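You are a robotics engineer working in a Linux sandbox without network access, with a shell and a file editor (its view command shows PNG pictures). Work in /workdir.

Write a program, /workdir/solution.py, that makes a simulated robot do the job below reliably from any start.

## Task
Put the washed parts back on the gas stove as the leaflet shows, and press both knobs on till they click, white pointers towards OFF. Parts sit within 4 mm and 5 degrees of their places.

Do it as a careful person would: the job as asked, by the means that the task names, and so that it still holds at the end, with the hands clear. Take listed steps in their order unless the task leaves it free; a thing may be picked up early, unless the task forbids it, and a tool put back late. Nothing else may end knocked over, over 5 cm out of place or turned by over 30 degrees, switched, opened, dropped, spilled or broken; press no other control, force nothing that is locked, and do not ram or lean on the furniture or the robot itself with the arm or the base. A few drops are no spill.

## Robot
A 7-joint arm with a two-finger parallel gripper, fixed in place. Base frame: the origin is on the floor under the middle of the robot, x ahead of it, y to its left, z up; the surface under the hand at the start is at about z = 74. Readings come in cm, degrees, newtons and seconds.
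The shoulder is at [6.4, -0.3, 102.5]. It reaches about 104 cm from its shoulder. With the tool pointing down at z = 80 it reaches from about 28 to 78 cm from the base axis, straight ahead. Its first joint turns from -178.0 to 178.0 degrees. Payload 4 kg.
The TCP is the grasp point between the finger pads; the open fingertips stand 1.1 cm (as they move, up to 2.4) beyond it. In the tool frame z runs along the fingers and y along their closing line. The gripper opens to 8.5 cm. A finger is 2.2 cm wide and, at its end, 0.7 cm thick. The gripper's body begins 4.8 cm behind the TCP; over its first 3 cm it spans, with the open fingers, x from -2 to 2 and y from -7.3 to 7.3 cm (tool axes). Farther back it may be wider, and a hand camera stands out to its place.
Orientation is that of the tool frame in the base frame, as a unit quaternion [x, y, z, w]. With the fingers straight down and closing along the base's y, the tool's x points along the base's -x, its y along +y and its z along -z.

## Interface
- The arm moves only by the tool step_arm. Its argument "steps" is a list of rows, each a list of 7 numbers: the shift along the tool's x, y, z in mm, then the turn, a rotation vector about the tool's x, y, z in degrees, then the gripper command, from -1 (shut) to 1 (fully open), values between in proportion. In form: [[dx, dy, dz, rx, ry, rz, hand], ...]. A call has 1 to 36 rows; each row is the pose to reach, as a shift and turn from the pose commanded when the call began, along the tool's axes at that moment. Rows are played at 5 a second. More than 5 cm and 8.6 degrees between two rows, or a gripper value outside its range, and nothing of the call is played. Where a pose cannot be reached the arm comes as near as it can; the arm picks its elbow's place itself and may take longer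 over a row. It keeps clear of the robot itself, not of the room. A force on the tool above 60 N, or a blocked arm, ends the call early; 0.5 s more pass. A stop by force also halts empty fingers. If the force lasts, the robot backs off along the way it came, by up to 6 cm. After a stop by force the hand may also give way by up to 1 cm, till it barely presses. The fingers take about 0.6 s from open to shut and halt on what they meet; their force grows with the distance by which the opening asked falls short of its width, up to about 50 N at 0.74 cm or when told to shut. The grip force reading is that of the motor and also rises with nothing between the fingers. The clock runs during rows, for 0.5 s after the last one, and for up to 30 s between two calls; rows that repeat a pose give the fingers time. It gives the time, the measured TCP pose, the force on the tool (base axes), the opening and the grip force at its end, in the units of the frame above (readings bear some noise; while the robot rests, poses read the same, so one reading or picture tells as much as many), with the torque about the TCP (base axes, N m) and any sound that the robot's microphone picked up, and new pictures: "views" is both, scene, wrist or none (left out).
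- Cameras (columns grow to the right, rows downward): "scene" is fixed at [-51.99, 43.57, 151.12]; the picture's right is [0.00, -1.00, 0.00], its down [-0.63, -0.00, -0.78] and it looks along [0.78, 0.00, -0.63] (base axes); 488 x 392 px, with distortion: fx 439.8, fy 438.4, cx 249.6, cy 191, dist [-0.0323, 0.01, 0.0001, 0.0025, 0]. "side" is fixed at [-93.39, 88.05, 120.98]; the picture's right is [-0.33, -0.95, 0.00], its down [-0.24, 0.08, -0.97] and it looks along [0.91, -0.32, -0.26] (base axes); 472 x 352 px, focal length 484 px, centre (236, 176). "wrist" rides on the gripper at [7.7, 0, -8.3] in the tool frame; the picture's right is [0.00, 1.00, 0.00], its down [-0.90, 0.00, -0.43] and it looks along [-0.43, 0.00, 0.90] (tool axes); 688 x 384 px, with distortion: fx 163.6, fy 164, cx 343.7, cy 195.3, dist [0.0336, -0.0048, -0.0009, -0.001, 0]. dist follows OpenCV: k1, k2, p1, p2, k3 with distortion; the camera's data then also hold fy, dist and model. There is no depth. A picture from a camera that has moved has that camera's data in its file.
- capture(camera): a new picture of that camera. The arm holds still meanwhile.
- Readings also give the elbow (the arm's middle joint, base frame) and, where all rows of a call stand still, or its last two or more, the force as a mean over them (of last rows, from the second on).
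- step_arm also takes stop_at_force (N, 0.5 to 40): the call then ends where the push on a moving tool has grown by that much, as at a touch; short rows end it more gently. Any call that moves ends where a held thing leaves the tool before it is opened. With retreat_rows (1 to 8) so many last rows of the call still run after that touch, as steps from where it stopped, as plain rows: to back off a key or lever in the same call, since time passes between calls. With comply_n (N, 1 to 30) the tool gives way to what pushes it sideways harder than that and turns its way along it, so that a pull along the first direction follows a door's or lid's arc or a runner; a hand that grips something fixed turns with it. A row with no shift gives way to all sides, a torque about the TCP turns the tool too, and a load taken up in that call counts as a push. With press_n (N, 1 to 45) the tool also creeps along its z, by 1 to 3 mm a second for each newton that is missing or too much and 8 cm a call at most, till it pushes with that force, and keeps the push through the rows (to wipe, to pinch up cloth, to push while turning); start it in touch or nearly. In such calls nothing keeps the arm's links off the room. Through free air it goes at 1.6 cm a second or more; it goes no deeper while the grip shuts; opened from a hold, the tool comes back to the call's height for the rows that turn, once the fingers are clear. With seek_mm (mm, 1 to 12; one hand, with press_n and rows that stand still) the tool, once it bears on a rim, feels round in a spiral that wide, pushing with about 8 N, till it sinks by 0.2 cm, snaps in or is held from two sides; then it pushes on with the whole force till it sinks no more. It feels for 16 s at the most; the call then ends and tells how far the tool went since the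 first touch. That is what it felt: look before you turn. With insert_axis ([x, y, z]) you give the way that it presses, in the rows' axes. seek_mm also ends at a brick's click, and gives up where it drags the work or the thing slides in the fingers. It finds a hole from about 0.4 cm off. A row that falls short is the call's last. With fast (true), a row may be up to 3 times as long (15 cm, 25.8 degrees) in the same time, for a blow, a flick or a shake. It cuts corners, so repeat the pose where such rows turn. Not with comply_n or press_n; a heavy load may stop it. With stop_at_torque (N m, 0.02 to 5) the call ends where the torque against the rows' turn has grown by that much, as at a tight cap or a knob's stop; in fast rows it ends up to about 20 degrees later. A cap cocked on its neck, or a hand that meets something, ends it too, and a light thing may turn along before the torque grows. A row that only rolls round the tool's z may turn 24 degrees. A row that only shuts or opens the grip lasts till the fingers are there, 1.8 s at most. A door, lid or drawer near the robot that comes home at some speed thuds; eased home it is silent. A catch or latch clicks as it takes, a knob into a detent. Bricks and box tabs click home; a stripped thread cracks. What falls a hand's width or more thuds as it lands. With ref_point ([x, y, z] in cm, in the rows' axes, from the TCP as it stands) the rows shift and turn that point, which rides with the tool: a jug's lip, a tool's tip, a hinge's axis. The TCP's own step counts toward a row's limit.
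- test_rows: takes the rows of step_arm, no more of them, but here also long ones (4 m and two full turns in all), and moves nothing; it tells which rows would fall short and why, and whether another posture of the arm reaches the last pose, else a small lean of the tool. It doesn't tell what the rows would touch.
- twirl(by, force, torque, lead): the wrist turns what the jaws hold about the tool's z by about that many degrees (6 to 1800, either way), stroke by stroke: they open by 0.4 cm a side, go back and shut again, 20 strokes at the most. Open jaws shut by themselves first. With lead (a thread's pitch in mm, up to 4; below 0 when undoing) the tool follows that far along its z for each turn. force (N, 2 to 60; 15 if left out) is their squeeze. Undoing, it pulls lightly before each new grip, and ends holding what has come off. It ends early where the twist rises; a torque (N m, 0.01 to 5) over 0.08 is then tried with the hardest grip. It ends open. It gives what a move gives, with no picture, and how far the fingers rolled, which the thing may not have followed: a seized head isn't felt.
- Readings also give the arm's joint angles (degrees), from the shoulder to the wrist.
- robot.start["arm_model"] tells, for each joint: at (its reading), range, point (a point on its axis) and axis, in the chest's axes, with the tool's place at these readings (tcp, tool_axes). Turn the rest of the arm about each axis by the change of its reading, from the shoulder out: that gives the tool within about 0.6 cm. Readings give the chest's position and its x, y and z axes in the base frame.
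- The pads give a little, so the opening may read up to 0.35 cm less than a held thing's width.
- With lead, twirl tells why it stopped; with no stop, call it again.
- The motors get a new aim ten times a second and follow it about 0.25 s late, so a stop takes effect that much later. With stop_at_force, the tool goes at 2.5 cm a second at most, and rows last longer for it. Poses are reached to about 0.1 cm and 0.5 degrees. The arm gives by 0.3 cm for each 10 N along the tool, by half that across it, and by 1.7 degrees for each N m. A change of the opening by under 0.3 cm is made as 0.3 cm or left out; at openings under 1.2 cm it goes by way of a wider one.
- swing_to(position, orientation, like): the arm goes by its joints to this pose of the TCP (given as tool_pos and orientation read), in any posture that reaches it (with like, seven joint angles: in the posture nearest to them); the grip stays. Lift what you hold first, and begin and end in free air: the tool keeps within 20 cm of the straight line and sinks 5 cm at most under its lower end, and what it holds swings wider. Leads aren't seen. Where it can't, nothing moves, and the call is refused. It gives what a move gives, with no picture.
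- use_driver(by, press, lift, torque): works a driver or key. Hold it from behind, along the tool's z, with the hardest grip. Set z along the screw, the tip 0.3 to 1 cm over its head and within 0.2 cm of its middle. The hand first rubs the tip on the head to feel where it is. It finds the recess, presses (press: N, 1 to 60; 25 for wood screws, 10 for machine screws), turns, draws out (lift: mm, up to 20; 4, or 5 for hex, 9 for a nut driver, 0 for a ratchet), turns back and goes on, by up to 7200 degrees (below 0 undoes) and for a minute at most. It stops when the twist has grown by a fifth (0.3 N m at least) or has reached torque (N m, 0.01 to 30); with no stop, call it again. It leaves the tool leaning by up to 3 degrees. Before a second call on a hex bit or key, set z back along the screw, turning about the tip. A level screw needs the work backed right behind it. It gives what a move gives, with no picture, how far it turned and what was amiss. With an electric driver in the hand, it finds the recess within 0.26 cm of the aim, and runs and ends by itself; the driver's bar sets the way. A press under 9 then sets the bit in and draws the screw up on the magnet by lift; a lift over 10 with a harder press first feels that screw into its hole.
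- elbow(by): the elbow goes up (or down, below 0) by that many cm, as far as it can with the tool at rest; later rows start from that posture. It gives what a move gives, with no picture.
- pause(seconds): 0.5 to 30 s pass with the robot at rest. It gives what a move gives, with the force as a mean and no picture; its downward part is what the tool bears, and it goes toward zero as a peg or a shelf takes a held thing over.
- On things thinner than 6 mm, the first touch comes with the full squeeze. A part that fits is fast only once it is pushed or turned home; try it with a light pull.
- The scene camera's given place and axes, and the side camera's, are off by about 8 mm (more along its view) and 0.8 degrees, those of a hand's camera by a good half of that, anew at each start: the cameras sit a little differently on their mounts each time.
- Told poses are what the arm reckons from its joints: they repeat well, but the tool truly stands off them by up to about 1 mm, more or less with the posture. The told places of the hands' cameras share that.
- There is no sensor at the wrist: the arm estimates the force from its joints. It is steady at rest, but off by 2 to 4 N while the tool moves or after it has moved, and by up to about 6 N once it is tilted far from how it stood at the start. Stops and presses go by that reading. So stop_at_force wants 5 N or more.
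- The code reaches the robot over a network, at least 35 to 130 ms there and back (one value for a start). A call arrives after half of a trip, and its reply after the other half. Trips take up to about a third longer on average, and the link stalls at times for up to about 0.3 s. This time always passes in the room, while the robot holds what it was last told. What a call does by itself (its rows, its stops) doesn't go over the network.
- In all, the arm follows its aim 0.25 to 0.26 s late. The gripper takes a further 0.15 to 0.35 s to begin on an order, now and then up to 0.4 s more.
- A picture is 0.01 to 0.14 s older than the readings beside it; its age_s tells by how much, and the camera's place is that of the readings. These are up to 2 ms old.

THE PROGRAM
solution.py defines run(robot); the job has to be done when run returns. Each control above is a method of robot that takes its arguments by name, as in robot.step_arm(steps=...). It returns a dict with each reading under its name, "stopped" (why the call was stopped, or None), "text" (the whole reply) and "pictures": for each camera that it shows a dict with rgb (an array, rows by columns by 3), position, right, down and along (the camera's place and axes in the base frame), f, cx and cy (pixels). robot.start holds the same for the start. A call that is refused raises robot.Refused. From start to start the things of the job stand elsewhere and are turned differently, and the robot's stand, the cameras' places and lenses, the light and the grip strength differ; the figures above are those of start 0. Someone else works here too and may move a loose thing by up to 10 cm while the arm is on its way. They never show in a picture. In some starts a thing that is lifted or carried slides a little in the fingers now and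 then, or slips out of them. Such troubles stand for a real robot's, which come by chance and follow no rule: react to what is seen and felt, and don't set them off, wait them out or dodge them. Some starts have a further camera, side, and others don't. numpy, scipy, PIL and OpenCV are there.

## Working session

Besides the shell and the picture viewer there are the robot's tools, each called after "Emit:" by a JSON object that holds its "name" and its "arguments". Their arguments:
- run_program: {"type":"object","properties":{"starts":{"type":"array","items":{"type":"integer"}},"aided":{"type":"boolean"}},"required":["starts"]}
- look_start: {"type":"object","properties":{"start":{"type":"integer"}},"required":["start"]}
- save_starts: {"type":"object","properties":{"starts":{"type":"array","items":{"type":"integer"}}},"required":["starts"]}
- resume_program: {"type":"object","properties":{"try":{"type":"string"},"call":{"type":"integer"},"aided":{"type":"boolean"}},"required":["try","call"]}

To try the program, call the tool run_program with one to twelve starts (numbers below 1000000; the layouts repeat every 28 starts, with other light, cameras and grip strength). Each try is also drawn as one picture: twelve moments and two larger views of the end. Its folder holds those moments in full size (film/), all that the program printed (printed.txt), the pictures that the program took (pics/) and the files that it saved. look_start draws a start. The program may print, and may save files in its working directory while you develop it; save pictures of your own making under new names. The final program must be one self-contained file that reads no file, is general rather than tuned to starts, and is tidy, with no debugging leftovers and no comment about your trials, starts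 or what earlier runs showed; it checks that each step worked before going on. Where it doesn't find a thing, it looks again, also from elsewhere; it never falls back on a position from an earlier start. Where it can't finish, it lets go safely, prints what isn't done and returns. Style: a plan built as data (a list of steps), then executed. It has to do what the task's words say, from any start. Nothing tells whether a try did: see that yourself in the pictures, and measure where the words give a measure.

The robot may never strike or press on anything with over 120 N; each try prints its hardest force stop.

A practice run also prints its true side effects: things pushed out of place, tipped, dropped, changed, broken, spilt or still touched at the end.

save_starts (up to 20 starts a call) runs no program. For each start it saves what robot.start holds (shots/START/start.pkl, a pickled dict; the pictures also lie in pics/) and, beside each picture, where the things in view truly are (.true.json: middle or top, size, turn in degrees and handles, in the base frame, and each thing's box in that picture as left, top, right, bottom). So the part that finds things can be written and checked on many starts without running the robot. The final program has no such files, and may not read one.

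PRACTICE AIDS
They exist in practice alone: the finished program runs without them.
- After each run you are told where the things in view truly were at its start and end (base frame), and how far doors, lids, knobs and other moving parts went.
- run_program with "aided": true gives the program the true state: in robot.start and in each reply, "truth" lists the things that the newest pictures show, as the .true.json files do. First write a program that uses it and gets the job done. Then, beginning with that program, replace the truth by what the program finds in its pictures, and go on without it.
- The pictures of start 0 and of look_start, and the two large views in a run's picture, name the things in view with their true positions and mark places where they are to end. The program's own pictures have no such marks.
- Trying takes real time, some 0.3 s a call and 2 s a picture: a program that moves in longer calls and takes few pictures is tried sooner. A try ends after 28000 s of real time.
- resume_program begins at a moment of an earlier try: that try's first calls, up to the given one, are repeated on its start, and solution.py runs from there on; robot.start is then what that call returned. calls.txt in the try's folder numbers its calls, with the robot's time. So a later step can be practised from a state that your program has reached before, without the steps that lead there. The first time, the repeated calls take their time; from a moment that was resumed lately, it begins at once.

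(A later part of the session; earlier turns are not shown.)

```bash
cd /workdir && wc -l src/*.py && cat src/a_head.py && cat src/b_vision.py
```

```text
  245 src/a_head.py
  283 src/b_vision.py
  133 src/c_arm.py
  159 src/d_plan.py
  820 total
"""Puts the washed parts back on the gas stove, in the leaflet's order.

The hand camera is first calibrated on the two burner stubs. Then each step of
PLAN is carried out alike: find the part, grasp it, measure how it sits in the
fingers, lower it onto its seat by feel, let go and check it from above.

Lengths are in cm, angles in degrees, forces in newtons. A pose is a position
and a rotation matrix; a part's pose is that of the middle of its underside.
"""
from collections import namedtuple

import cv2
import numpy as np
from scipy.optimize import least_squares
from scipy.spatial.transform import Rotation

# ------------------------------------------------------------------ the plan

# Seats are given in the stove's frame: origin on the glass midway between the
# burners, x to the cook's right, y to the back, where OFF is printed.
Step = namedtuple("Step", "title part seat")
PLAN = [
    Step("left drip tray", "large tray", (-13.5, 0, 0)),
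    Step("right drip tray", "small tray", (13.5, 0, 0)),
    Step("left burner cup", "large cup", (-13.5, 0, 0.9)),
    Step("right burner cup", "small cup", (13.5, 0, 0.9)),
    Step("left brass ring", "large ring", (-13.5, 0, 2.7)),
    Step("right brass ring", "small ring", (13.5, 0, 2.7)),
    Step("left burner cap", "large cap", (-13.5, 0, 3.9)),
    Step("right burner cap", "small cap", (13.5, 0, 3.9)),
    Step("left pan support", "large support", (-13.5, 0, 0)),
    Step("right pan support", "small support", (13.5, 0, 0)),
    Step("left knob", "knob", (-4.2, -11.87, 0.1)),
    Step("right knob", "knob", (4.2, -11.87, 0.1)),
]

# The stove: its glass (middle and half sizes), its height over the counter,
# and the rims of its two burner stubs (middle, inner and outer radius).
GLASS_MIDDLE, GLASS_HALF = np.array([0, -2.0, 0]), np.array([25, 13.5])
STOVE_HEIGHT = 7.75
STUBS = [((-13.5, 0, 1.8), 1.89, 2.33), ((13.5, 0, 1.8), 1.27, 1.76)]
SPINDLE_TOP = 1.3
COUNTER_GUESS = 74.0

# The arm: its shoulder, and the lengths from there to elbow, wrist and TCP.
SHOULDER = np.array([6.0, 0.0, 102.5])
UPPER_ARM, FOREARM, HAND = 42.1, 31.4, 30.95
CAMERA_ON_TOOL = np.array([7.75, 0, -8.35])
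OPEN = 8.5


class Trouble(Exception):
    """Something did not go as it should."""


# ------------------------------------------------------------------ geometry

X, Y, UP = np.eye(3)


def unit(v):
    return v / np.linalg.norm(v, axis=-1, keepdims=True)


def wrap(angle, period=360):
    return (angle + period / 2) % period - period / 2


def heading(angle):
    a = np.radians(angle)
    return np.stack([np.cos(a), np.sin(a), 0 * a], -1)


def bearing(v):
    return np.degrees(np.arctan2(v[1], v[0]))


def apart(a, b):
    """Distance as seen from above."""
    return np.hypot(a[..., 0] - b[..., 0], a[..., 1] - b[..., 1])


def turn(axis, angle=1.0):
    return Rotation.from_rotvec(np.asarray(axis, float) * angle, degrees=True).as_matrix()


def rotvec(matrix):
    return Rotation.from_matrix(matrix).as_rotvec(degrees=True)


def box_corners(xs, ys, zs):
    return np.array([(x, y, z) for x in xs for y in ys for z in zs], float)


class Pose:
    def __init__(self, p, R=np.eye(3)):
        self.p, self.R = np.array(p, float), R

    def __call__(self, points):
        return np.asarray(points, float) @ self.R.T + self.p

    def __mul__(self, other):
        return Pose(self(other.p), self.R @ other.R)

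    def __add__(self, shift):
        return Pose(self.p + shift, self.R)

    def inverse(self):
        return Pose(-self.p @ self.R, self.R.T)

    def local(self, points):
        return (np.asarray(points, float) - self.p) @ self.R

    @property
    def yaw(self):
        return bearing(self.R[:, 0])

    @property
    def tilt(self):
        return np.degrees(np.arccos(min(1.0, abs(self.R[2, 2]))))


def flat(p, yaw=0.0):
    return Pose(p, turn(UP, yaw))


def pointing_down(yaw, lean=0.0):
    """Tool axes with the camera's side towards yaw, the fingers leant that way."""
    return turn(UP, yaw) @ turn(X, 180) @ turn(Y, lean)


# ------------------------------------------------------- the shapes of things

def fingertip(opening):
    """How far the fingertips stand beyond the TCP."""
    return np.sqrt(5.6 ** 2 - (opening / 2 - 0.5) ** 2) - 3.07 - 0.01 * (8.5 - opening)


def hand_pieces(opening):
    """The gripper as convex pieces, each a set of corners in the tool frame."""
    tip, y = fingertip(opening), opening / 2
    pieces = [box_corners((-2, 2), (-3.8, 3.8), (-5.0, -10))]
    for side in (-1, 1):
        knuckle = box_corners((-1.4, 1.4), (side * y, side * (y + 3.1)), (tip - 4.2, tip - 5.4))
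        elbow = box_corners((-1.9, 1.9), (side * 1.0, side * (5.9 + y / 3)), (-6.0 - y / 4, -8.5))
        pieces += [box_corners((-1.1, 1.1), (side * y, side * (y + 0.75)), (tip, tip - 4.2)),
                   box_corners((-0.8, 0.8), (side * (y + 0.7), side * (y + 1.4)), (tip - 0.6, tip - 4.2)),
                   np.vstack([knuckle, elbow])]
    return pieces


WRIST_PIECES = [box_corners((6.5, 10.3), (-1.5, 1.5), (-8.0, -12)),
                box_corners((-5.2, -2), (-1.8, 1.8), (-7.8, -12.5)),
                box_corners((3.5, 8), (-4.6, 4.6), (-12.5, -18)),
                box_corners((-3.5, 3.5), (-3.5, 3.5), (-10, -22))]

# Cross-sections (radius, height) of the large parts, and which of their
# corners show as rims. A small part is 0.6 less in every radius.
SECTIONS = {
    "tray": ([(2.55, 0), (6.15, 0), (6.62, 1.6), (6.5, 1.6), (6.0, 0.25), (2.65, 0.5)], [0, 1, 2, 4, 5]),
    "cup": ([(1.38, 0), (1.75, 0), (1.75, 0.9), (3.0, 0.9), (2.95, 2.35), (2.4, 2.4), (2.25, 1.95),
             (1.38, 1.43)], [0, 3, 4, 5, 6, 7]),
    "ring": ([(1.85, 0), (2.15, 0), (2.15, 0.6), (3.4, 0.6), (3.4, 1.3), (3.13, 1.8), (1.85, 1.8)],
             [0, 3, 4, 5, 6]),
    "cap": ([(0, 0), (1.65, 0), (1.65, 0.6), (2.9, 0.6), (2.9, 1.3), (0, 1.55)], [3, 4]),
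    "support": ([(6.85, 0), (7.3, 0), (7.3, 1.6), (6.85, 1.6)], [0, 1, 2, 3]),
    "knob": ([(0, 0), (1.85, 0), (1.85, 0.35), (1.65, 0.4), (1.55, 2.2), (0, 2.2)], [1, 2, 4]),
}
PRONG = [(6.95, 1.1), (8.0, 1.1), (8.0, 6.8), (2.8, 6.8), (2.8, 6.25), (6.95, 5.55)]
PRONG_HALF = 0.2
POINTER = [(0, -0.16), (1.45, -0.16), (1.45, 0.16), (0, 0.16)]

# The rims that show from straight above, by which a part is first recognised.
TOP_RIMS = {"tray": [2, 4, 5], "cup": [4, 5, 7], "ring": [4, 6], "cap": [4], "support": [2, 0], "knob": [4, 2]}


def along_polygon(corners, spacing):
    """Points spread along a closed polygon's sides, and the sides' directions."""
    points, directions = [], []
    for a, b in zip(corners, np.roll(corners, -1, 0)):
        n = max(1, int(np.linalg.norm(b - a) / spacing))
        points.append(a + (b - a) * ((np.arange(n) + 0.5) / n)[:, None])
        directions.append(np.tile(unit(b - a), (n, 1)))
    return np.vstack(points), np.vstack(directions)


class Shape:
    """A part as a solid, with the edges that a camera may see on it."""
    CELL = 0.02

    def __init__(self, name):
        self.name, self.kind = name, name.split()[-1]
        self.less = 0.6 if name.startswith("small") else 0.0
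        section, rims = SECTIONS[self.kind]
        self.section = self._sized(section)
        self.prong = self._sized(PRONG) if self.kind == "support" else None
        self.radius, self.height = (self.section if self.prong is None else self.prong).max(0)
        self.period = {"support": 90, "knob": 360}.get(self.kind)
        self.body = self._raster(self.section)
        edges = []
        for r, z in self.section[rims]:
            angles = np.linspace(0, 360, int(30 + 9 * r), endpoint=False)
            edges.append((r * heading(angles) + z * UP, heading(angles + 90)))
        if self.kind == "knob":
            edges.append(along_polygon(np.c_[POINTER, np.full(4, self.height)], 0.1))
        if self.kind == "support":
            self.plate = self._raster(self.prong)
            for side in (-PRONG_HALF, PRONG_HALF):
                points, directions = along_polygon(np.insert(self.prong, 1, side, axis=1), 0.5)
                edges += [(points @ turn(UP, a), directions @ turn(UP, a)) for a in (0, 90, 180, 270)]
        self.points, self.tangents = (np.vstack(e) for e in zip(*edges))

    def _sized(self, section):
        return np.array([(max(r - self.less, 0), z) for r, z in section])

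    def _raster(self, section):
        image = np.zeros((400, 450), np.uint8)
        cv2.fillPoly(image, [np.round(section / self.CELL).astype(np.int32) + (0, 5)], 1)
        return cv2.erode(image, np.ones((3, 3))) > 0

    def _within(self, raster, r, z):
        return raster[np.clip(z / self.CELL + 5.5, 0, 399).astype(int), np.clip(r / self.CELL + 0.5, 0, 449).astype(int)]

    def contains(self, points):
        x, y, z = np.moveaxis(points, -1, 0)
        inside = self._within(self.body, np.hypot(x, y), z)
        if self.kind == "support":
            x, y = np.abs(x), np.abs(y)
            inside |= (np.minimum(x, y) < PRONG_HALF - 0.02) & self._within(self.plate, np.maximum(x, y), z)
        return inside

    def edges_from(self, eye):
        """The edge points that show from an eye in the part's frame. A black part shows mainly by its outline."""
        reach = np.geomspace(0.08, 2 * self.radius, 160 if self.kind == "support" else 40)
        rays = unit(eye - self.points)[:, None] * reach[:, None]
        shown = ~self.contains(self.points[:, None] + rays).any(1)
        if self.kind in ("support", "cap", "knob"):
            outline = ~self.contains(self.points[:, None] - rays).any(1)
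            shown &= outline | ((self.kind == "knob") & (self.points[:, 2] > 2))
        return self.points[shown], self.tangents[shown]


SHAPES = {step.part: Shape(step.part) for step in PLAN}


# -------------------------------------------------------------------- vision

class View:
    """A picture with its camera. mount is how the camera truly sits, against how it is said to."""

    def __init__(self, picture, mount=np.zeros(6), tool=None, opening=8.5):
        self.picture, self.tool = picture, tool
        self.rgb = picture["rgb"].astype(np.float32)
        self.grey = self.rgb.mean(2)
        u, _, v = np.linalg.svd(np.stack([picture[k] for k in ("right", "down", "along")], 1))
        self.said = Pose(picture["position"], u @ v)
        self.remount(mount)
        self.free = np.zeros(self.grey.shape, np.float32)
        self.free[2:-2, 2:-2] = 1
        self._slopes = {}
        if tool is not None:
            for piece in hand_pieces(opening):
                self.free = self.without(tool(piece), 2 if mount.any() else 9)

    def remount(self, mount):
        self.camera = self.said * Pose(mount[:3], turn(mount[3:]))

    def without(self, corners, margin):
        """The mask of usable pixels, less those that a convex body covers."""
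        points = (corners[:, None] + (corners[None] - corners[:, None]) * np.linspace(0, 1, 9)[:, None, None, None])
        points = points.reshape(-1, 3)
        points = points[self.camera.local(points)[:, 2] > 0.3]
        mask = self.free.copy()
        if len(points):
            hull = cv2.convexHull(self.project(points).clip(-3000, 3000).astype(np.int32))
            cv2.fillConvexPoly(mask, hull, 0)
            cv2.polylines(mask, [hull], True, 0, 2 * margin)
        return mask

    def project(self, points):
        c = self.picture
        q = self.camera.local(points)
        depth = np.maximum(q[..., 2], 1e-3)
        x, y = q[..., 0] / depth, q[..., 1] / depth
        k1, k2, p1, p2, k3 = c.get("dist", np.zeros(5))
        r = np.minimum(x * x + y * y, 7)
        gain = 1 + r * (k1 + r * (k2 + r * k3))
        return np.stack([c["cx"] + c["f"] * (x * gain + 2 * p1 * x * y + p2 * (r + 2 * x * x)),
                         c["cy"] + c.get("fy", c["f"]) * (y * gain + p1 * (r + 2 * y * y) + 2 * p2 * x * y)], -1)

    def at(self, image, points):
        """The image's values where these points appear; zero outside it."""
        pixels = self.project(points).clip(-9, 9999).astype(np.float32)
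        values = cv2.remap(image, pixels.reshape(-1, pixels.shape[-2], 2), None, cv2.INTER_LINEAR)
        return values.reshape(pixels.shape[:-1] + image.shape[2:])

    def slopes(self, blur):
        """Edge strength and direction (as a doubled angle), scaled by the strongest edge nearby."""
        if blur not in self._slopes:
            smooth = cv2.GaussianBlur(np.sqrt(self.rgb + 10), (0, 0), blur)
            gx, gy = cv2.Scharr(smooth, -1, 1, 0) / 32, cv2.Scharr(smooth, -1, 0, 1) / 32
            size = np.sqrt((gx * gx + gy * gy).mean(2)) + 1e-6
            scale = cv2.GaussianBlur(cv2.dilate(size, np.ones((7, 7))), (0, 0), 1.5) + 0.12 / blur
            field = np.dstack([size * size, (gx * gx - gy * gy).mean(2), 2 * (gx * gy).mean(2)])
            self._slopes[blur] = field * (self.free / size / scale)[..., None]
        return self._slopes[blur]


def grid(centre, half, cell):
    steps = np.arange(-round(half / cell), round(half / cell) + 1) * cell
    return centre + steps[None, :, None] * X + steps[:, None, None] * Y


def peak(scores):
    return np.unravel_index(np.argmax(scores), scores.shape)


def band_mean(image, inner, outer, cell):
    offsets = grid(np.zeros(3), outer + cell, cell)
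    r = apart(offsets, np.zeros(3))
    kernel = np.clip((outer - r) / cell + 0.5, 0, 1) * (np.clip((r - inner) / cell + 0.5, 0, 1) if inner else 1)
    return cv2.filter2D(image, -1, (kernel / kernel.sum()).astype(np.float32))


def ramp(value, bad, good):
    return np.clip((value - bad) / (good - bad), 0, 1)


def guess_stove(views):
    """The likeliest pose of the stove: a dark oblong on a light ground, its front towards the robot."""
    places = grid(np.array([*SHOULDER[:2], COUNTER_GUESS + STOVE_HEIGHT]), 130, 1.0)
    dark = np.zeros(places.shape[:2], np.float32)
    for view in views:
        seen = view.at(view.free, places)
        ratio = view.at(view.grey, places) / np.percentile(view.grey, 85)
        dark += seen * (2 * ramp(ratio, 0.6, 0.35) - 1) / len(views)
    offsets, distance = grid(np.zeros(3), 34, 1.0), apart(places, SHOULDER)
    best = (-np.inf, None)
    for yaw in range(0, 180, 2):
        outside = (np.abs(offsets @ turn(UP, yaw))[..., :2] - GLASS_HALF).max(-1)
        inner, border = (outside < 0) * (1.0 + 2 * (outside > -3)), (outside > 0) & (outside < 3)
        scores = cv2.filter2D(dark, -1, (inner / inner.sum() - border / border.sum()).astype(np.float32))
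        scores[(distance < 35) | (distance > 95)] = -9
        if scores.max() > best[0]:
            middle = places[peak(scores)]
            facing = heading(yaw + 90) @ (middle - SHOULDER) > 0
            best = (scores.max(), flat(middle, yaw if facing else yaw + 180) * Pose(-GLASS_MIDDLE))
    return best[1]


def find_stub(view, centre, inner, outer, reach):
    """Where a stub's bright rim lies, within reach of centre and at that height, or None."""
    cell, half = 0.05, outer + 0.6
    if view.at(view.free, centre + outer * heading(np.arange(0, 360, 15))).min() < 1:
        return None
    r = apart(grid(centre, half, cell), centre)
    template = cv2.GaussianBlur(((r > inner) & (r < outer)).astype(np.float32), (0, 0), 1.5)
    scores = cv2.matchTemplate(view.at(view.grey, grid(centre, half + reach, cell)), template, cv2.TM_CCOEFF_NORMED)
    if scores.max() < 0.6:
        return None
    centre = centre + cell * (np.array([*peak(scores)[::-1], 0]) - (X + Y) * (len(scores) - 1) / 2)
    rays, steps = heading(np.arange(0, 360, 7.5)), np.arange(-0.3, 0.301, 0.02)
    for _ in range(3):
        rows, misses = [], []
        for radius, sign in ((inner, 1), (outer, -1)):
            rise = sign * np.gradient(view.at(view.grey, centre + rays[:, None] * (radius + steps)[:, None]), axis=1)
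            weight = np.maximum(rise - 0.5 * rise.max(1, keepdims=True), 0) + 1e-9
            rows.append(np.c_[rays[:, :2], np.full(len(rays), sign), np.ones(len(rays))])
            misses.append(weight @ steps / weight.sum(1))
        rows, misses = np.vstack(rows), np.concatenate(misses)
        shift = least_squares(lambda x: rows @ x - misses, np.zeros(4), loss="soft_l1", f_scale=0.03).x
        centre = centre + [shift[0], shift[1], 0]
    return centre


def calibrate(views, stove):
    """Finds the camera's mount and the stove's pose from many views of the stubs."""
    def residuals(x):
        for view in views:
            view.remount(x[:6])
        pose = flat(x[6:9], x[9])
        return np.concatenate([view.project(pose(stub)) - pixel for view, stub, pixel in seen] + [x[:6] * 0.3])

    x = np.r_[np.zeros(6), stove.p, stove.yaw]
    for reach in (2.0, 0.8, 0.5):
        seen = []
        for view in views:
            for stub, inner, outer in STUBS:
                centre = find_stub(view, flat(x[6:9], x[9])(stub), inner, outer, reach)
                if centre is not None:
                    seen.append((view, stub, view.project(centre)))
        if len(seen) < 10:
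            raise Trouble("the burner stubs showed in too few pictures")
        x = least_squares(residuals, x, loss="soft_l1", f_scale=0.3).x
        error = np.percentile(np.abs(residuals(x)), 80)
    if error > 0.8:
        raise Trouble("the pictures of the burner stubs disagree")
    return x[:6], flat(x[6:9], x[9])


def edge_scores(view, points, tangents, blur):
    """For each row of edge points, how well the picture's edges follow them."""
    direction = unit(view.project(points + 0.02 * tangents) - view.project(points) + 1e-9)
    size, cos2, sin2 = np.moveaxis(view.at(view.slopes(blur), points), -1, 0)
    u, v = direction[..., 0], direction[..., 1]
    across = -(cos2 * (u * u - v * v) + sin2 * 2 * u * v)
    return (0.75 * across + 0.25 * size).mean(-1)


def fit(view, shape, pose, spread, axes=np.eye(3), pivot=None):
    """Moves a part's pose till its edges lie on the picture's, and tells how well they do.

    spread is how far it may plausibly shift along and turn about the axes."""
    spread, rng = np.array(spread, float), np.random.default_rng(0)
    pivot = pose(UP * shape.height / 2) if pivot is None else pivot
    mean, root, best = np.zeros(6), np.eye(6), pose
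    for blur in (2.0, 2.0, 1.2, 1.2, 1.2, 0.7, 0.7, 0.7, 0.7, 0.7):
        points, tangents = shape.edges_from(best.local(view.camera.p))
        usable = view.at(view.free, best(points)) > 0.5
        if usable.mean() < 0.3:
            return pose, 0.0
        points, tangents = pose(points[usable]) - pivot, tangents[usable] @ pose.R.T
        tries = mean + rng.normal(size=(50 * np.count_nonzero(spread), 6)) @ root
        turns = Rotation.from_rotvec(-(tries * spread)[:, 3:] @ axes.T, degrees=True).as_matrix()
        moved = points @ turns + (pivot + (tries * spread)[:, :3] @ axes.T)[:, None]
        scores = edge_scores(view, moved, tangents @ turns, blur) - 0.002 * (tries[:, spread > 0] ** 2).sum(1)
        top = tries[np.argsort(-scores)[:len(tries) // 10]]
        mean = top.mean(0)
        root = np.linalg.cholesky(1.5 * np.cov(top.T) + 0.1 * root.T @ root).T
        spin = turn(axes @ (mean * spread)[3:])
        best = Pose(pivot + spin @ (pose.p - pivot) + axes @ (mean * spread)[:3], spin @ pose.R)
    return best, float(scores.max())


def pointer_angle(view, shape, pose):
    """The angle of a knob's white pointer in the knob's frame, and how much it stands out."""
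    angles = np.arange(0, 360, 3.0)
    spokes = heading(angles)[:, None] * np.linspace(0.4, 1.2, 9)[:, None] + UP * shape.height
    light = view.at(view.grey, pose(spokes)).mean(1)
    light = sum(np.roll(light, k) for k in range(-2, 3))
    return angles[np.argmax(light)], light.max() / (np.median(light) + 1)


def measure(view, shape, centre, slack=0.3):
    """The pose of a part that stands upright near centre, and the score of the match."""
    pose, spin = flat(centre), 0
    if shape.kind == "support":
        options = [flat(centre, yaw) for yaw in range(0, 90, 3)]
        edges = [shape.edges_from(option.local(view.camera.p)) for option in options]
        scores = [edge_scores(view, option(p), t @ option.R.T, 2.0) for option, (p, t) in zip(options, edges)]
        pose, spin = options[np.argmax(scores)], 2
    if shape.kind == "knob":
        pose = fit(view, shape, pose, (slack, slack, 0, 0, 0, 0))[0]
        angle, contrast = pointer_angle(view, shape, pose)
        if contrast < 1.25:
            return pose, 0.0
        pose, spin, slack = flat(pose.p, angle), 5, 0.08
    return fit(view, shape, pose, (slack, slack, 0, 0, 0, spin))


# A sighting's score is about 1 for a clear match, and counts from MATCH up.
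Sighting = namedtuple("Sighting", "shape pose score")
GOOD_SCORE = {"tray": 0.5, "cup": 0.48, "ring": 0.58, "cap": 0.8, "support": 0.62, "knob": 0.58}
MATCH = 0.65


def scan(view, floor, free):
    """The parts that stand on the level floor below the camera, best match first."""
    height = view.camera.p[2] - floor
    cell = np.clip(height / 170, 0.12, 0.25)
    places = grid(np.array([*view.camera.p[:2], floor]), min(1.1 * height + 8, 42), cell)
    layers, found = {}, []

    def layer(z):
        z = round(z * 2) / 2
        if z not in layers:
            rgb = view.at(view.rgb, places + z * UP)
            smooth = cv2.GaussianBlur(np.sqrt(rgb + 10), (0, 0), 1.0)
            gx, gy = cv2.Scharr(smooth, -1, 1, 0) / 32, cv2.Scharr(smooth, -1, 0, 1) / 32
            seen = view.at(free, places + z * UP)
            gain = seen / ((gx * gx + gy * gy).mean(2) + 0.07 ** 2)
            layers[z] = (gain * (gx * gx - gy * gy).mean(2), gain * 2 * (gx * gy).mean(2), seen,
                         rgb.mean(2) + 1, (rgb[..., 0] - rgb[..., 2]) / (rgb[..., 0] + rgb[..., 2] + 10))
        return layers[z]

    def rim_score(r, z):
        offsets = grid(np.zeros(3), r + 2 * cell, cell)
        angle = 2 * np.arctan2(offsets[..., 1], offsets[..., 0])
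        kernel = np.maximum(1 - np.abs(apart(offsets, np.zeros(3)) - r) / cell, 0)
        return sum(cv2.filter2D(field, -1, (kernel * wave(angle) / kernel.sum()).astype(np.float32))
                   for field, wave in zip(layer(z), (np.cos, np.sin)))

    for shape in SHAPES.values():
        rims = shape.section[TOP_RIMS[shape.kind]]
        (outer, z), inner = rims[0], rims[-1][0]
        _, _, seen, grey, yellow = layer(z)
        if shape.kind in ("cap", "knob"):
            inner = 0
        shade = band_mean(grey, inner, outer - 0.1, cell) / band_mean(grey, outer + 0.6, outer + 1.4, cell)
        brass = ramp(band_mean(yellow, inner, outer - 0.1, cell), 0.17, 0.27)
        if shape.kind == "ring":
            colour = brass
        elif shape.kind in ("tray", "cup"):
            colour = (1 - brass) * ramp(shade, 0.45, 0.6)
        else:
            colour = (1 - brass) * ramp(shade, 0.9, 0.7)
        scores = np.mean([rim_score(*rim) for rim in rims], 0) * colour
        scores *= (band_mean(seen, 0, outer, cell) > 0.75) & (apart(places, view.camera.p) < 1.1 * height)
        for _ in range(3):
            index = peak(scores)
            if scores[index] < 0.3:
                break
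            pose, score = measure(view, shape, places[index])
            found.append(Sighting(shape, pose, score * colour[index] / GOOD_SCORE[shape.kind]))
            scores[apart(places, places[index]) < shape.radius] = 0
    kept = []
    for new in sorted(found, key=lambda s: -s.score):
        if new.score > MATCH and not any(overlap(new, old) for old in kept):
            kept.append(new)
    return kept


def overlap(a, b):
    """Whether two sightings claim the same spot. A small thing may lie inside a tray or a support."""
    small, large = sorted((a.shape.radius, b.shape.radius))
    return apart(a.pose.p, b.pose.p) < 0.7 * (small + large)
```

```bash
cd /workdir && cat src/c_arm.py && cat src/d_plan.py && cat dev/lib.py && cat dev/mont.py
```

```text
# -------------------------------------------------------------------- motion

NEAREST, FARTHEST = 26.5, 72.6


def wrist_of(tool):
    return tool.p - HAND * tool.R[:, 2] - SHOULDER


def posture(tool):
    """The joint angles for a tool pose with the elbow up."""
    wrist = wrist_of(tool)
    d = np.clip(np.linalg.norm(wrist), 15, UPPER_ARM + FOREARM - 0.01)
    j1 = bearing(wrist)
    j2 = 90 - np.degrees(np.arcsin(unit(wrist)[2]) + np.arccos((UPPER_ARM ** 2 + d * d - FOREARM ** 2) / (2 * UPPER_ARM * d)))
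    j4 = 180 - np.degrees(np.arccos((UPPER_ARM ** 2 + FOREARM ** 2 - d * d) / (2 * UPPER_ARM * FOREARM)))
    forearm = turn(UP, j1) @ turn(Y, j2 + j4) @ UP
    side, x, z = heading(j1 + 90), tool.R[:, 0], tool.R[:, 2]
    bend = unit(np.cross(forearm, z) + 1e-9 * side)
    j5 = np.degrees(np.arctan2(np.cross(bend, side) @ forearm, bend @ side))
    j6 = np.degrees(np.arccos(np.clip(forearm @ z, -1, 1)))
    if abs(j5) > 110:
        j5, j6, bend = wrap(j5 + 180), -j6, -bend
    level = np.cross(z, bend)
    return np.array([j1, j2, 0, j4, j5, j6, np.degrees(np.arctan2(np.cross(x, level) @ z, level @ x))])


def reachable(tool, spare=0.0):
    if not NEAREST + spare - 0.01 <= np.linalg.norm(wrist_of(tool)) <= FARTHEST - spare + 0.01:
        return False
    joints = np.abs(posture(tool))
    return joints[4] < 75 and joints[5] < 110 and joints[6] < 160 - 10 * spare


def within_reach(tool):
    """The pose, moved level towards or away from the shoulder as far as the arm's reach asks."""
    wrist = wrist_of(tool)
    length = np.clip(np.linalg.norm(wrist), NEAREST, FARTHEST)
    return tool + heading(bearing(wrist)) * (np.sqrt(max(length ** 2 - wrist[2] ** 2, 0)) - np.hypot(*wrist[:2]))


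def to_polar(tool):
    """A pose as bearing, radius, height, tilt (two numbers) and roll, seen from the shoulder."""
    angle = bearing(tool.p - SHOULDER)
    axes = turn(UP, -angle) @ tool.R
    across = np.cross(-UP, axes[:, 2])
    size = np.linalg.norm(across) + 1e-12
    tilt = across / size * np.degrees(np.arctan2(size, -axes[2, 2]))
    last_joint = posture(tool)[6]
    roll = last_joint + wrap(bearing(turn(-tilt) @ axes[:, 0]) - last_joint)
    return np.array([angle, apart(tool.p, SHOULDER), tool.p[2], tilt[0], tilt[1], roll])


def from_polar(v):
    return Pose([*(SHOULDER + v[1] * heading(v[0]))[:2], v[2]],
                turn(UP, v[0]) @ turn([v[3], v[4], 0]) @ pointing_down(v[5]))


def straight(a, b, stride=2.0):
    """The poses after a on the straight way to b."""
    spin = rotvec(b.R @ a.R.T)
    n = int(max(np.linalg.norm(b.p - a.p) / stride, np.linalg.norm(spin) / 6)) + 1
    return [Pose(a.p + (b.p - a.p) * t, turn(spin, t) @ a.R) for t in np.arange(1, n + 1) / n]


def arc(a, b):
    """The poses after a on the way round the shoulder to b, which never winds the wrist past its stop."""
    u, v = to_polar(a), to_polar(b)
    change = np.abs(v - u)
    length = np.linalg.norm([np.radians(change[0]) * max(u[1], v[1]), change[1], change[2]])
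    n = int(max(length / 3.2, (abs(v[0] + v[5] - u[0] - u[5]) + np.hypot(*change[3:5])) / 7, change[0] / 6)) + 1
    return [within_reach(from_polar(u + (v - u) * t)) for t in np.arange(1, n + 1) / n]


class Arm:
    """The robot's controls, in absolute poses."""

    def __init__(self, robot):
        self.robot, self.mount, self.hand, self.heard = robot, np.zeros(6), 1.0, ""
        self._note(robot.start)

    def _note(self, reply):
        self.reply = reply
        self.tool = Pose(reply["tool_pos"], Rotation.from_quat(reply["orientation"]).as_matrix())
        self.opening = reply["gripper_width"]
        self.heard += " ".join(line for line in reply["text"].splitlines() if line.startswith("sound"))

    def follow(self, poses, **options):
        """Moves through the poses; tells whether the arm got to the last one unhindered."""
        while poses:
            batch, poses = poses[:36], poses[36:]
            steps = [[*(10 * self.tool.local(pose.p)), *rotvec(self.tool.R.T @ pose.R), self.hand] for pose in batch]
            self._note(self.robot.step_arm(steps=np.array(steps).tolist(), views="none", **options))
            if self.reply["stopped"] or np.linalg.norm(self.tool.p - batch[-1].p) > 1.5:
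                return False
        return True

    def move(self, poses, **options):
        if not self.follow(poses + poses[-1:], **options):
            raise Trouble("the arm was held up on its way")

    def line(self, goal, stride=2.0, **options):
        self.move(straight(self.tool, goal, stride), **options)

    def settle(self, goal):
        """Takes out what a move has left of its error."""
        for _ in range(3):
            if np.linalg.norm(self.tool.p - goal.p) < 0.04 and np.linalg.norm(rotvec(goal.R @ self.tool.R.T)) < 0.3:
                break
            self.line(goal)

    def swing(self, goal):
        """Goes to a pose in free air, in the elbow-up posture."""
        self._note(self.robot.swing_to(position=goal.p.tolist(), like=posture(goal).tolist(),
                                       orientation=Rotation.from_matrix(goal.R).as_quat().tolist()))

    def raise_elbow(self):
        if abs(self.reply["joint angles"][2]) > 12:
            self._note(self.robot.elbow(by=8))

    def set_opening(self, opening):
        """Sets the opening that the fingers take with the next move."""
        self.hand = float(np.clip(2 * opening / OPEN - 1, -1, 1))

    def grip(self, opening):
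        self.set_opening(opening)
        self.follow([self.tool])

    def look(self):
        reply = self.robot.capture(camera="wrist")
        return View(reply["pictures"]["wrist"], self.mount, self.tool, self.opening)


# ------------------------------------------------------ clearance and grasps

def hand_points(opening):
    pieces = hand_pieces(opening) + WRIST_PIECES
    return np.vstack([((p[:, None] + p[None]) / 2)[np.triu_indices(len(p))] for p in pieces])


def outline_points(shape):
    circle = shape.radius * heading(np.arange(0, 360, 20))
    return np.vstack([circle, circle / 2, circle + UP * shape.height])


class Room:
    """What the hand has to keep clear of."""

    def __init__(self, stove):
        self.stove, self.counter = stove, stove.p[2] - STOVE_HEIGHT
        self.loose, self.fitted = [], []

    def posts(self):
        """Parts, stubs and spindles as upright cylinders: middle, radius, top."""
        posts = [(s.pose.p, s.shape.radius, s.pose.p[2] + s.shape.height) for s in self.loose + self.fitted]
        posts += [(self.stove(stub), outer + 0.2, self.stove(stub)[2]) for stub, _, outer in STUBS]
        return posts + [(self.stove(step.seat), 0.5, self.stove.p[2] + SPINDLE_TOP)
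                        for step in PLAN if step.part == "knob"]

    def clearance(self, points, except_at=None, floor=True):
        """The least distance of the points from anything but what stands at except_at."""
        points = np.reshape(points, (-1, 3))

        def outside(level, above):
            return np.where((level > 0) & (above > 0), np.hypot(level, above), np.maximum(level, above)).min()

        local = self.stove.local(points)
        beyond = np.abs(local[:, :2] - GLASS_MIDDLE[:2]) - GLASS_HALF
        on_stove = except_at is not None and self.on_glass(except_at)
        leaflet = (15 + 0.5 * (points[:, 2] - self.counter).clip(0, 27) - local[:, 1])
        gaps = [outside(np.maximum(np.abs(local[:, 0]) - 30, leaflet), points[:, 2] - self.counter - 28)]
        lift = 0 if floor else 0.6
        gaps.append(points[:, 2].min() - self.counter + lift)
        gaps.append(outside(np.linalg.norm(beyond.clip(0), axis=1), local[:, 2] + (lift if on_stove else 0)))
        for middle, radius, top in self.posts():
            if except_at is None or apart(middle, except_at) > 1.0:
                gaps.append(outside(apart(points, middle) - radius, points[:, 2] - top))
        return min(gaps)

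    def on_glass(self, point, margin=0.0):
        return bool((np.abs(self.stove.local(point) - GLASS_MIDDLE)[:2] < GLASS_HALF + margin).all())

    def route(self, start, goal, body):
        """A way up, across and down again, as low as leaves the body (tool frame points) clear of things."""
        def raised(pose, z):
            return within_reach(pose + UP * max(z - pose.p[2], 0))

        for z in min(start.p[2], goal.p[2]) + np.arange(0, 36, 1.5):
            a, b = raised(start, z), raised(goal, z)
            across = arc(a, b)
            if self.clearance([pose(body) for pose in across]) > 1.5:
                up = [raised(pose, 0) for pose in straight(start, start + UP * (a.p - start.p)[2], 2.5)]
                down = [raised(pose, 0) for pose in straight(goal + UP * (b.p - goal.p)[2], goal, 2.5)]
                return up + across + down
        raise Trouble("there is no clear way for the hand")


# For each kind of part: the width that is pinched, the opening to come in with, the height of the
# fingertips over the part's underside, and how far over its seat it may first meet something.
Handling = namedtuple("Handling", "width opening tip entry")
TRAY_WALL_SLOPE = 19.0
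BACK_OFF = 4.0


def handling(shape):
    across = 2 * shape.radius
    return {"tray": Handling(0.25, 1.7, 0.7, 1.8),
            "cup": Handling(across, across + 1.1, 0.9, 0.9),
            "ring": Handling(across, across + 1.1, 0.5, 0.6),
            "cap": Handling(across, across + 1.1, 0.62, 0.6),
            "support": Handling(0.4, 2.4, 5.2, 1.6),
            "knob": Handling(3.25, 4.7, 0.55, 1.2)}[shape.kind]


def grasps(shape):
    """The ways to hold a part, as (cost, tool pose in the part's frame)."""
    h = handling(shape)
    options = []

    def add(cost, tip, axes):
        options.append((cost, Pose(tip - fingertip(h.width) * axes[:, 2], axes)))

    if shape.kind == "tray":
        for angle in range(0, 360, 15):
            for side in (-1, 1):
                axes = turn(heading(angle + 90), TRAY_WALL_SLOPE) @ pointing_down(angle + 90 * side)
                add(0, (shape.radius - 0.35) * heading(angle) + h.tip * UP, axes)
    elif shape.kind == "support":
        for angle in range(0, 360, 90):
            for lean in range(0, 61, 10):
                for side in (0, 180):
                    for r, cost in ((2.7, 0), (1.2, 1.0)):
                        tip = (shape.radius - r) * heading(angle) + 0.4 * np.sin(np.radians(lean)) * heading(angle + side)
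                        add(cost + lean / 10, tip + h.tip * UP, pointing_down(angle + side, lean))
    else:
        for angle in range(0, 360, 10):
            for lean in (0, 8, 16, 24, 32, 40, -8, -16):
                slant = np.sin(np.radians(lean))
                tip = np.clip(1.5 * slant, -0.5, 0.5) * heading(angle) + (h.tip + 0.9 * abs(slant)) * UP
                add(abs(lean) / 4, tip, pointing_down(angle, lean))
    return options


def backed_off(tool, by=BACK_OFF):
    return tool + tool.R[:, 2] * -by


def grasp_cost(room, shape, part, grasp, rise):
    """How awkward it is for the hand to be at a part in that grasp and to lift it; infinite if it can't."""
    tool = part * grasp
    if not all(reachable(pose, 0.4) for pose in (tool, backed_off(tool), tool + UP * rise)):
        return np.inf
    body = hand_points(handling(shape).opening)
    gap = room.clearance([backed_off(tool, by)(body) for by in (0, 1.5, 3)], part.p, floor=False)
    joints = np.abs(posture(tool))
    return np.inf if gap < 0.1 else 12 * max(0.8 - gap, 0) + (joints[6] / 110) ** 2 + (joints[4] / 50) ** 2


def seat_turns(shape, seat):
    """The poses in which a part counts as lying on a seat."""
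    return [seat * flat((0, 0, 0), yaw) for yaw in range(0, 360, shape.period or 15)]


def choose_grasp(room, shape, part, goals, rise):
    """The best (grasp, goal) for taking a part to one of the goal poses, or None."""
    best = (np.inf, None)
    for cost, grasp in sorted(grasps(shape), key=lambda option: option[0]):
        if cost >= best[0]:
            break
        cost += grasp_cost(room, shape, part, grasp, 2.5)
        if cost < best[0]:
            usable = [goal for goal in goals if reachable(goal * grasp + UP * rise, 0.4)]
            for goal in sorted(usable, key=lambda g: np.abs(posture(g * grasp))[[4, 6]] @ (2, 1))[:3]:
                total = cost + grasp_cost(room, shape, goal, grasp, rise)
                if total < best[0]:
                    best = (total, (grasp, goal))
    return best[1]


def viewpoint(target, height, lean=0):
    """A tool pose that puts the camera over a point, or as near to that as the arm reaches."""
    angle = bearing(target - SHOULDER)
    for short in (0, 3, 6, 9, 13, 18, 24):
        for more in (0, 10, 20, 30):
            for roll in (0, 50, -50, 90, -90):
                axes = turn(heading(angle + 90), -lean - more) @ pointing_down(angle + roll)
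                tool = Pose(target + UP * height - short * heading(angle) - axes @ CAMERA_ON_TOOL, axes)
                if reachable(tool, 0.5):
                    return tool
    raise Trouble("a place that has to be looked at is out of reach")


import glob,pickle,os,sys,time
src=''.join(open(f).read() for f in sorted(glob.glob('/workdir/src/*.py')))
exec(compile(src,'core','exec'))
from PIL import Image
np.set_printoptions(precision=2,suppress=True,linewidth=200)
def load(f,m=np.zeros(6)):
    d=pickle.load(open(f,'rb')); v=View(d['pic'],m,Pose(d['pos'],Rotation.from_quat(d['q']).as_matrix()),d['w']); v.d=d; return v
def short(n):
    w=n.split(); return 'knob' if w[-1]=='knob' else w[0]+' '+w[-1]
def true_stove(truth):
    st=[t for t in truth if t['name']=='gas stove'][0]; return flat([*st['centre'][:2],81.75],st['yaw'])*Pose([0,.93,0])
def draw(v,items,k=3):
    im=cv2.resize(v.rgb.astype(np.uint8),None,fx=k,fy=k,interpolation=cv2.INTER_CUBIC)
    cs,_=cv2.findContours(cv2.resize((v.free>.5).astype(np.uint8),None,fx=k,fy=k,interpolation=cv2.INTER_NEAREST),cv2.RETR_LIST,cv2.CHAIN_APPROX_SIMPLE); cv2.drawContours(im,cs,-1,(0,128,255),1)
    for sh,pose in items:
        p,t=sh.edges_from(pose.local(v.camera.p))
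        for u in (v.project(pose(p))+.5)*k-.5: cv2.circle(im,tuple(int(x) for x in np.round(u)),1,(255,0,0),-1)
    return im
def crop(v,sh,pose,size=320,k=4):
    im=draw(v,[(sh,pose)],k); u=v.project(pose(sh.points))*k; c=(u.min(0)+u.max(0))/2; h=int((u.max(0)-u.min(0)).max()*.65)+10
    return cv2.resize(cv2.getRectSubPix(im,(2*h,2*h),tuple(float(x) for x in c)),(size,size),interpolation=cv2.INTER_AREA)
def sheet(ims,cols,out='/workdir/pics/a.png'):
    ims=list(ims)+[ims[0]*0]*(-len(ims)%cols)
    Image.fromarray(np.vstack([np.hstack(ims[i:i+cols]) for i in range(0,len(ims),cols)])).save(out)
import sys,glob,pickle
from PIL import Image,ImageDraw
def mont(ims,names,out,cols=3,scale=1):
    w,h=ims[0].size; w=int(w*scale);h=int(h*scale)
    W=Image.new('RGB',(cols*w,((len(ims)+cols-1)//cols)*h))
    for i,(im,n) in enumerate(zip(ims,names)):
        im=im.resize((w,h),Image.LANCZOS); ImageDraw.Draw(im).text((3,3),n,fill=(255,0,0))
        W.paste(im,((i%cols)*w,(i//cols)*h))
    W.save(out)
if __name__=='__main__':
    fs=sys.argv[3:]
    ims=[Image.fromarray(pickle.load(open(f,'rb'))['pic']['rgb']) if f.endswith('pkl') else Image.open(f).convert('RGB') for f in fs]
    mont(ims,[f.split('/')[-1] for f in fs],'/workdir/pics/a.png',int(sys.argv[1]),float(sys.argv[2]))
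```

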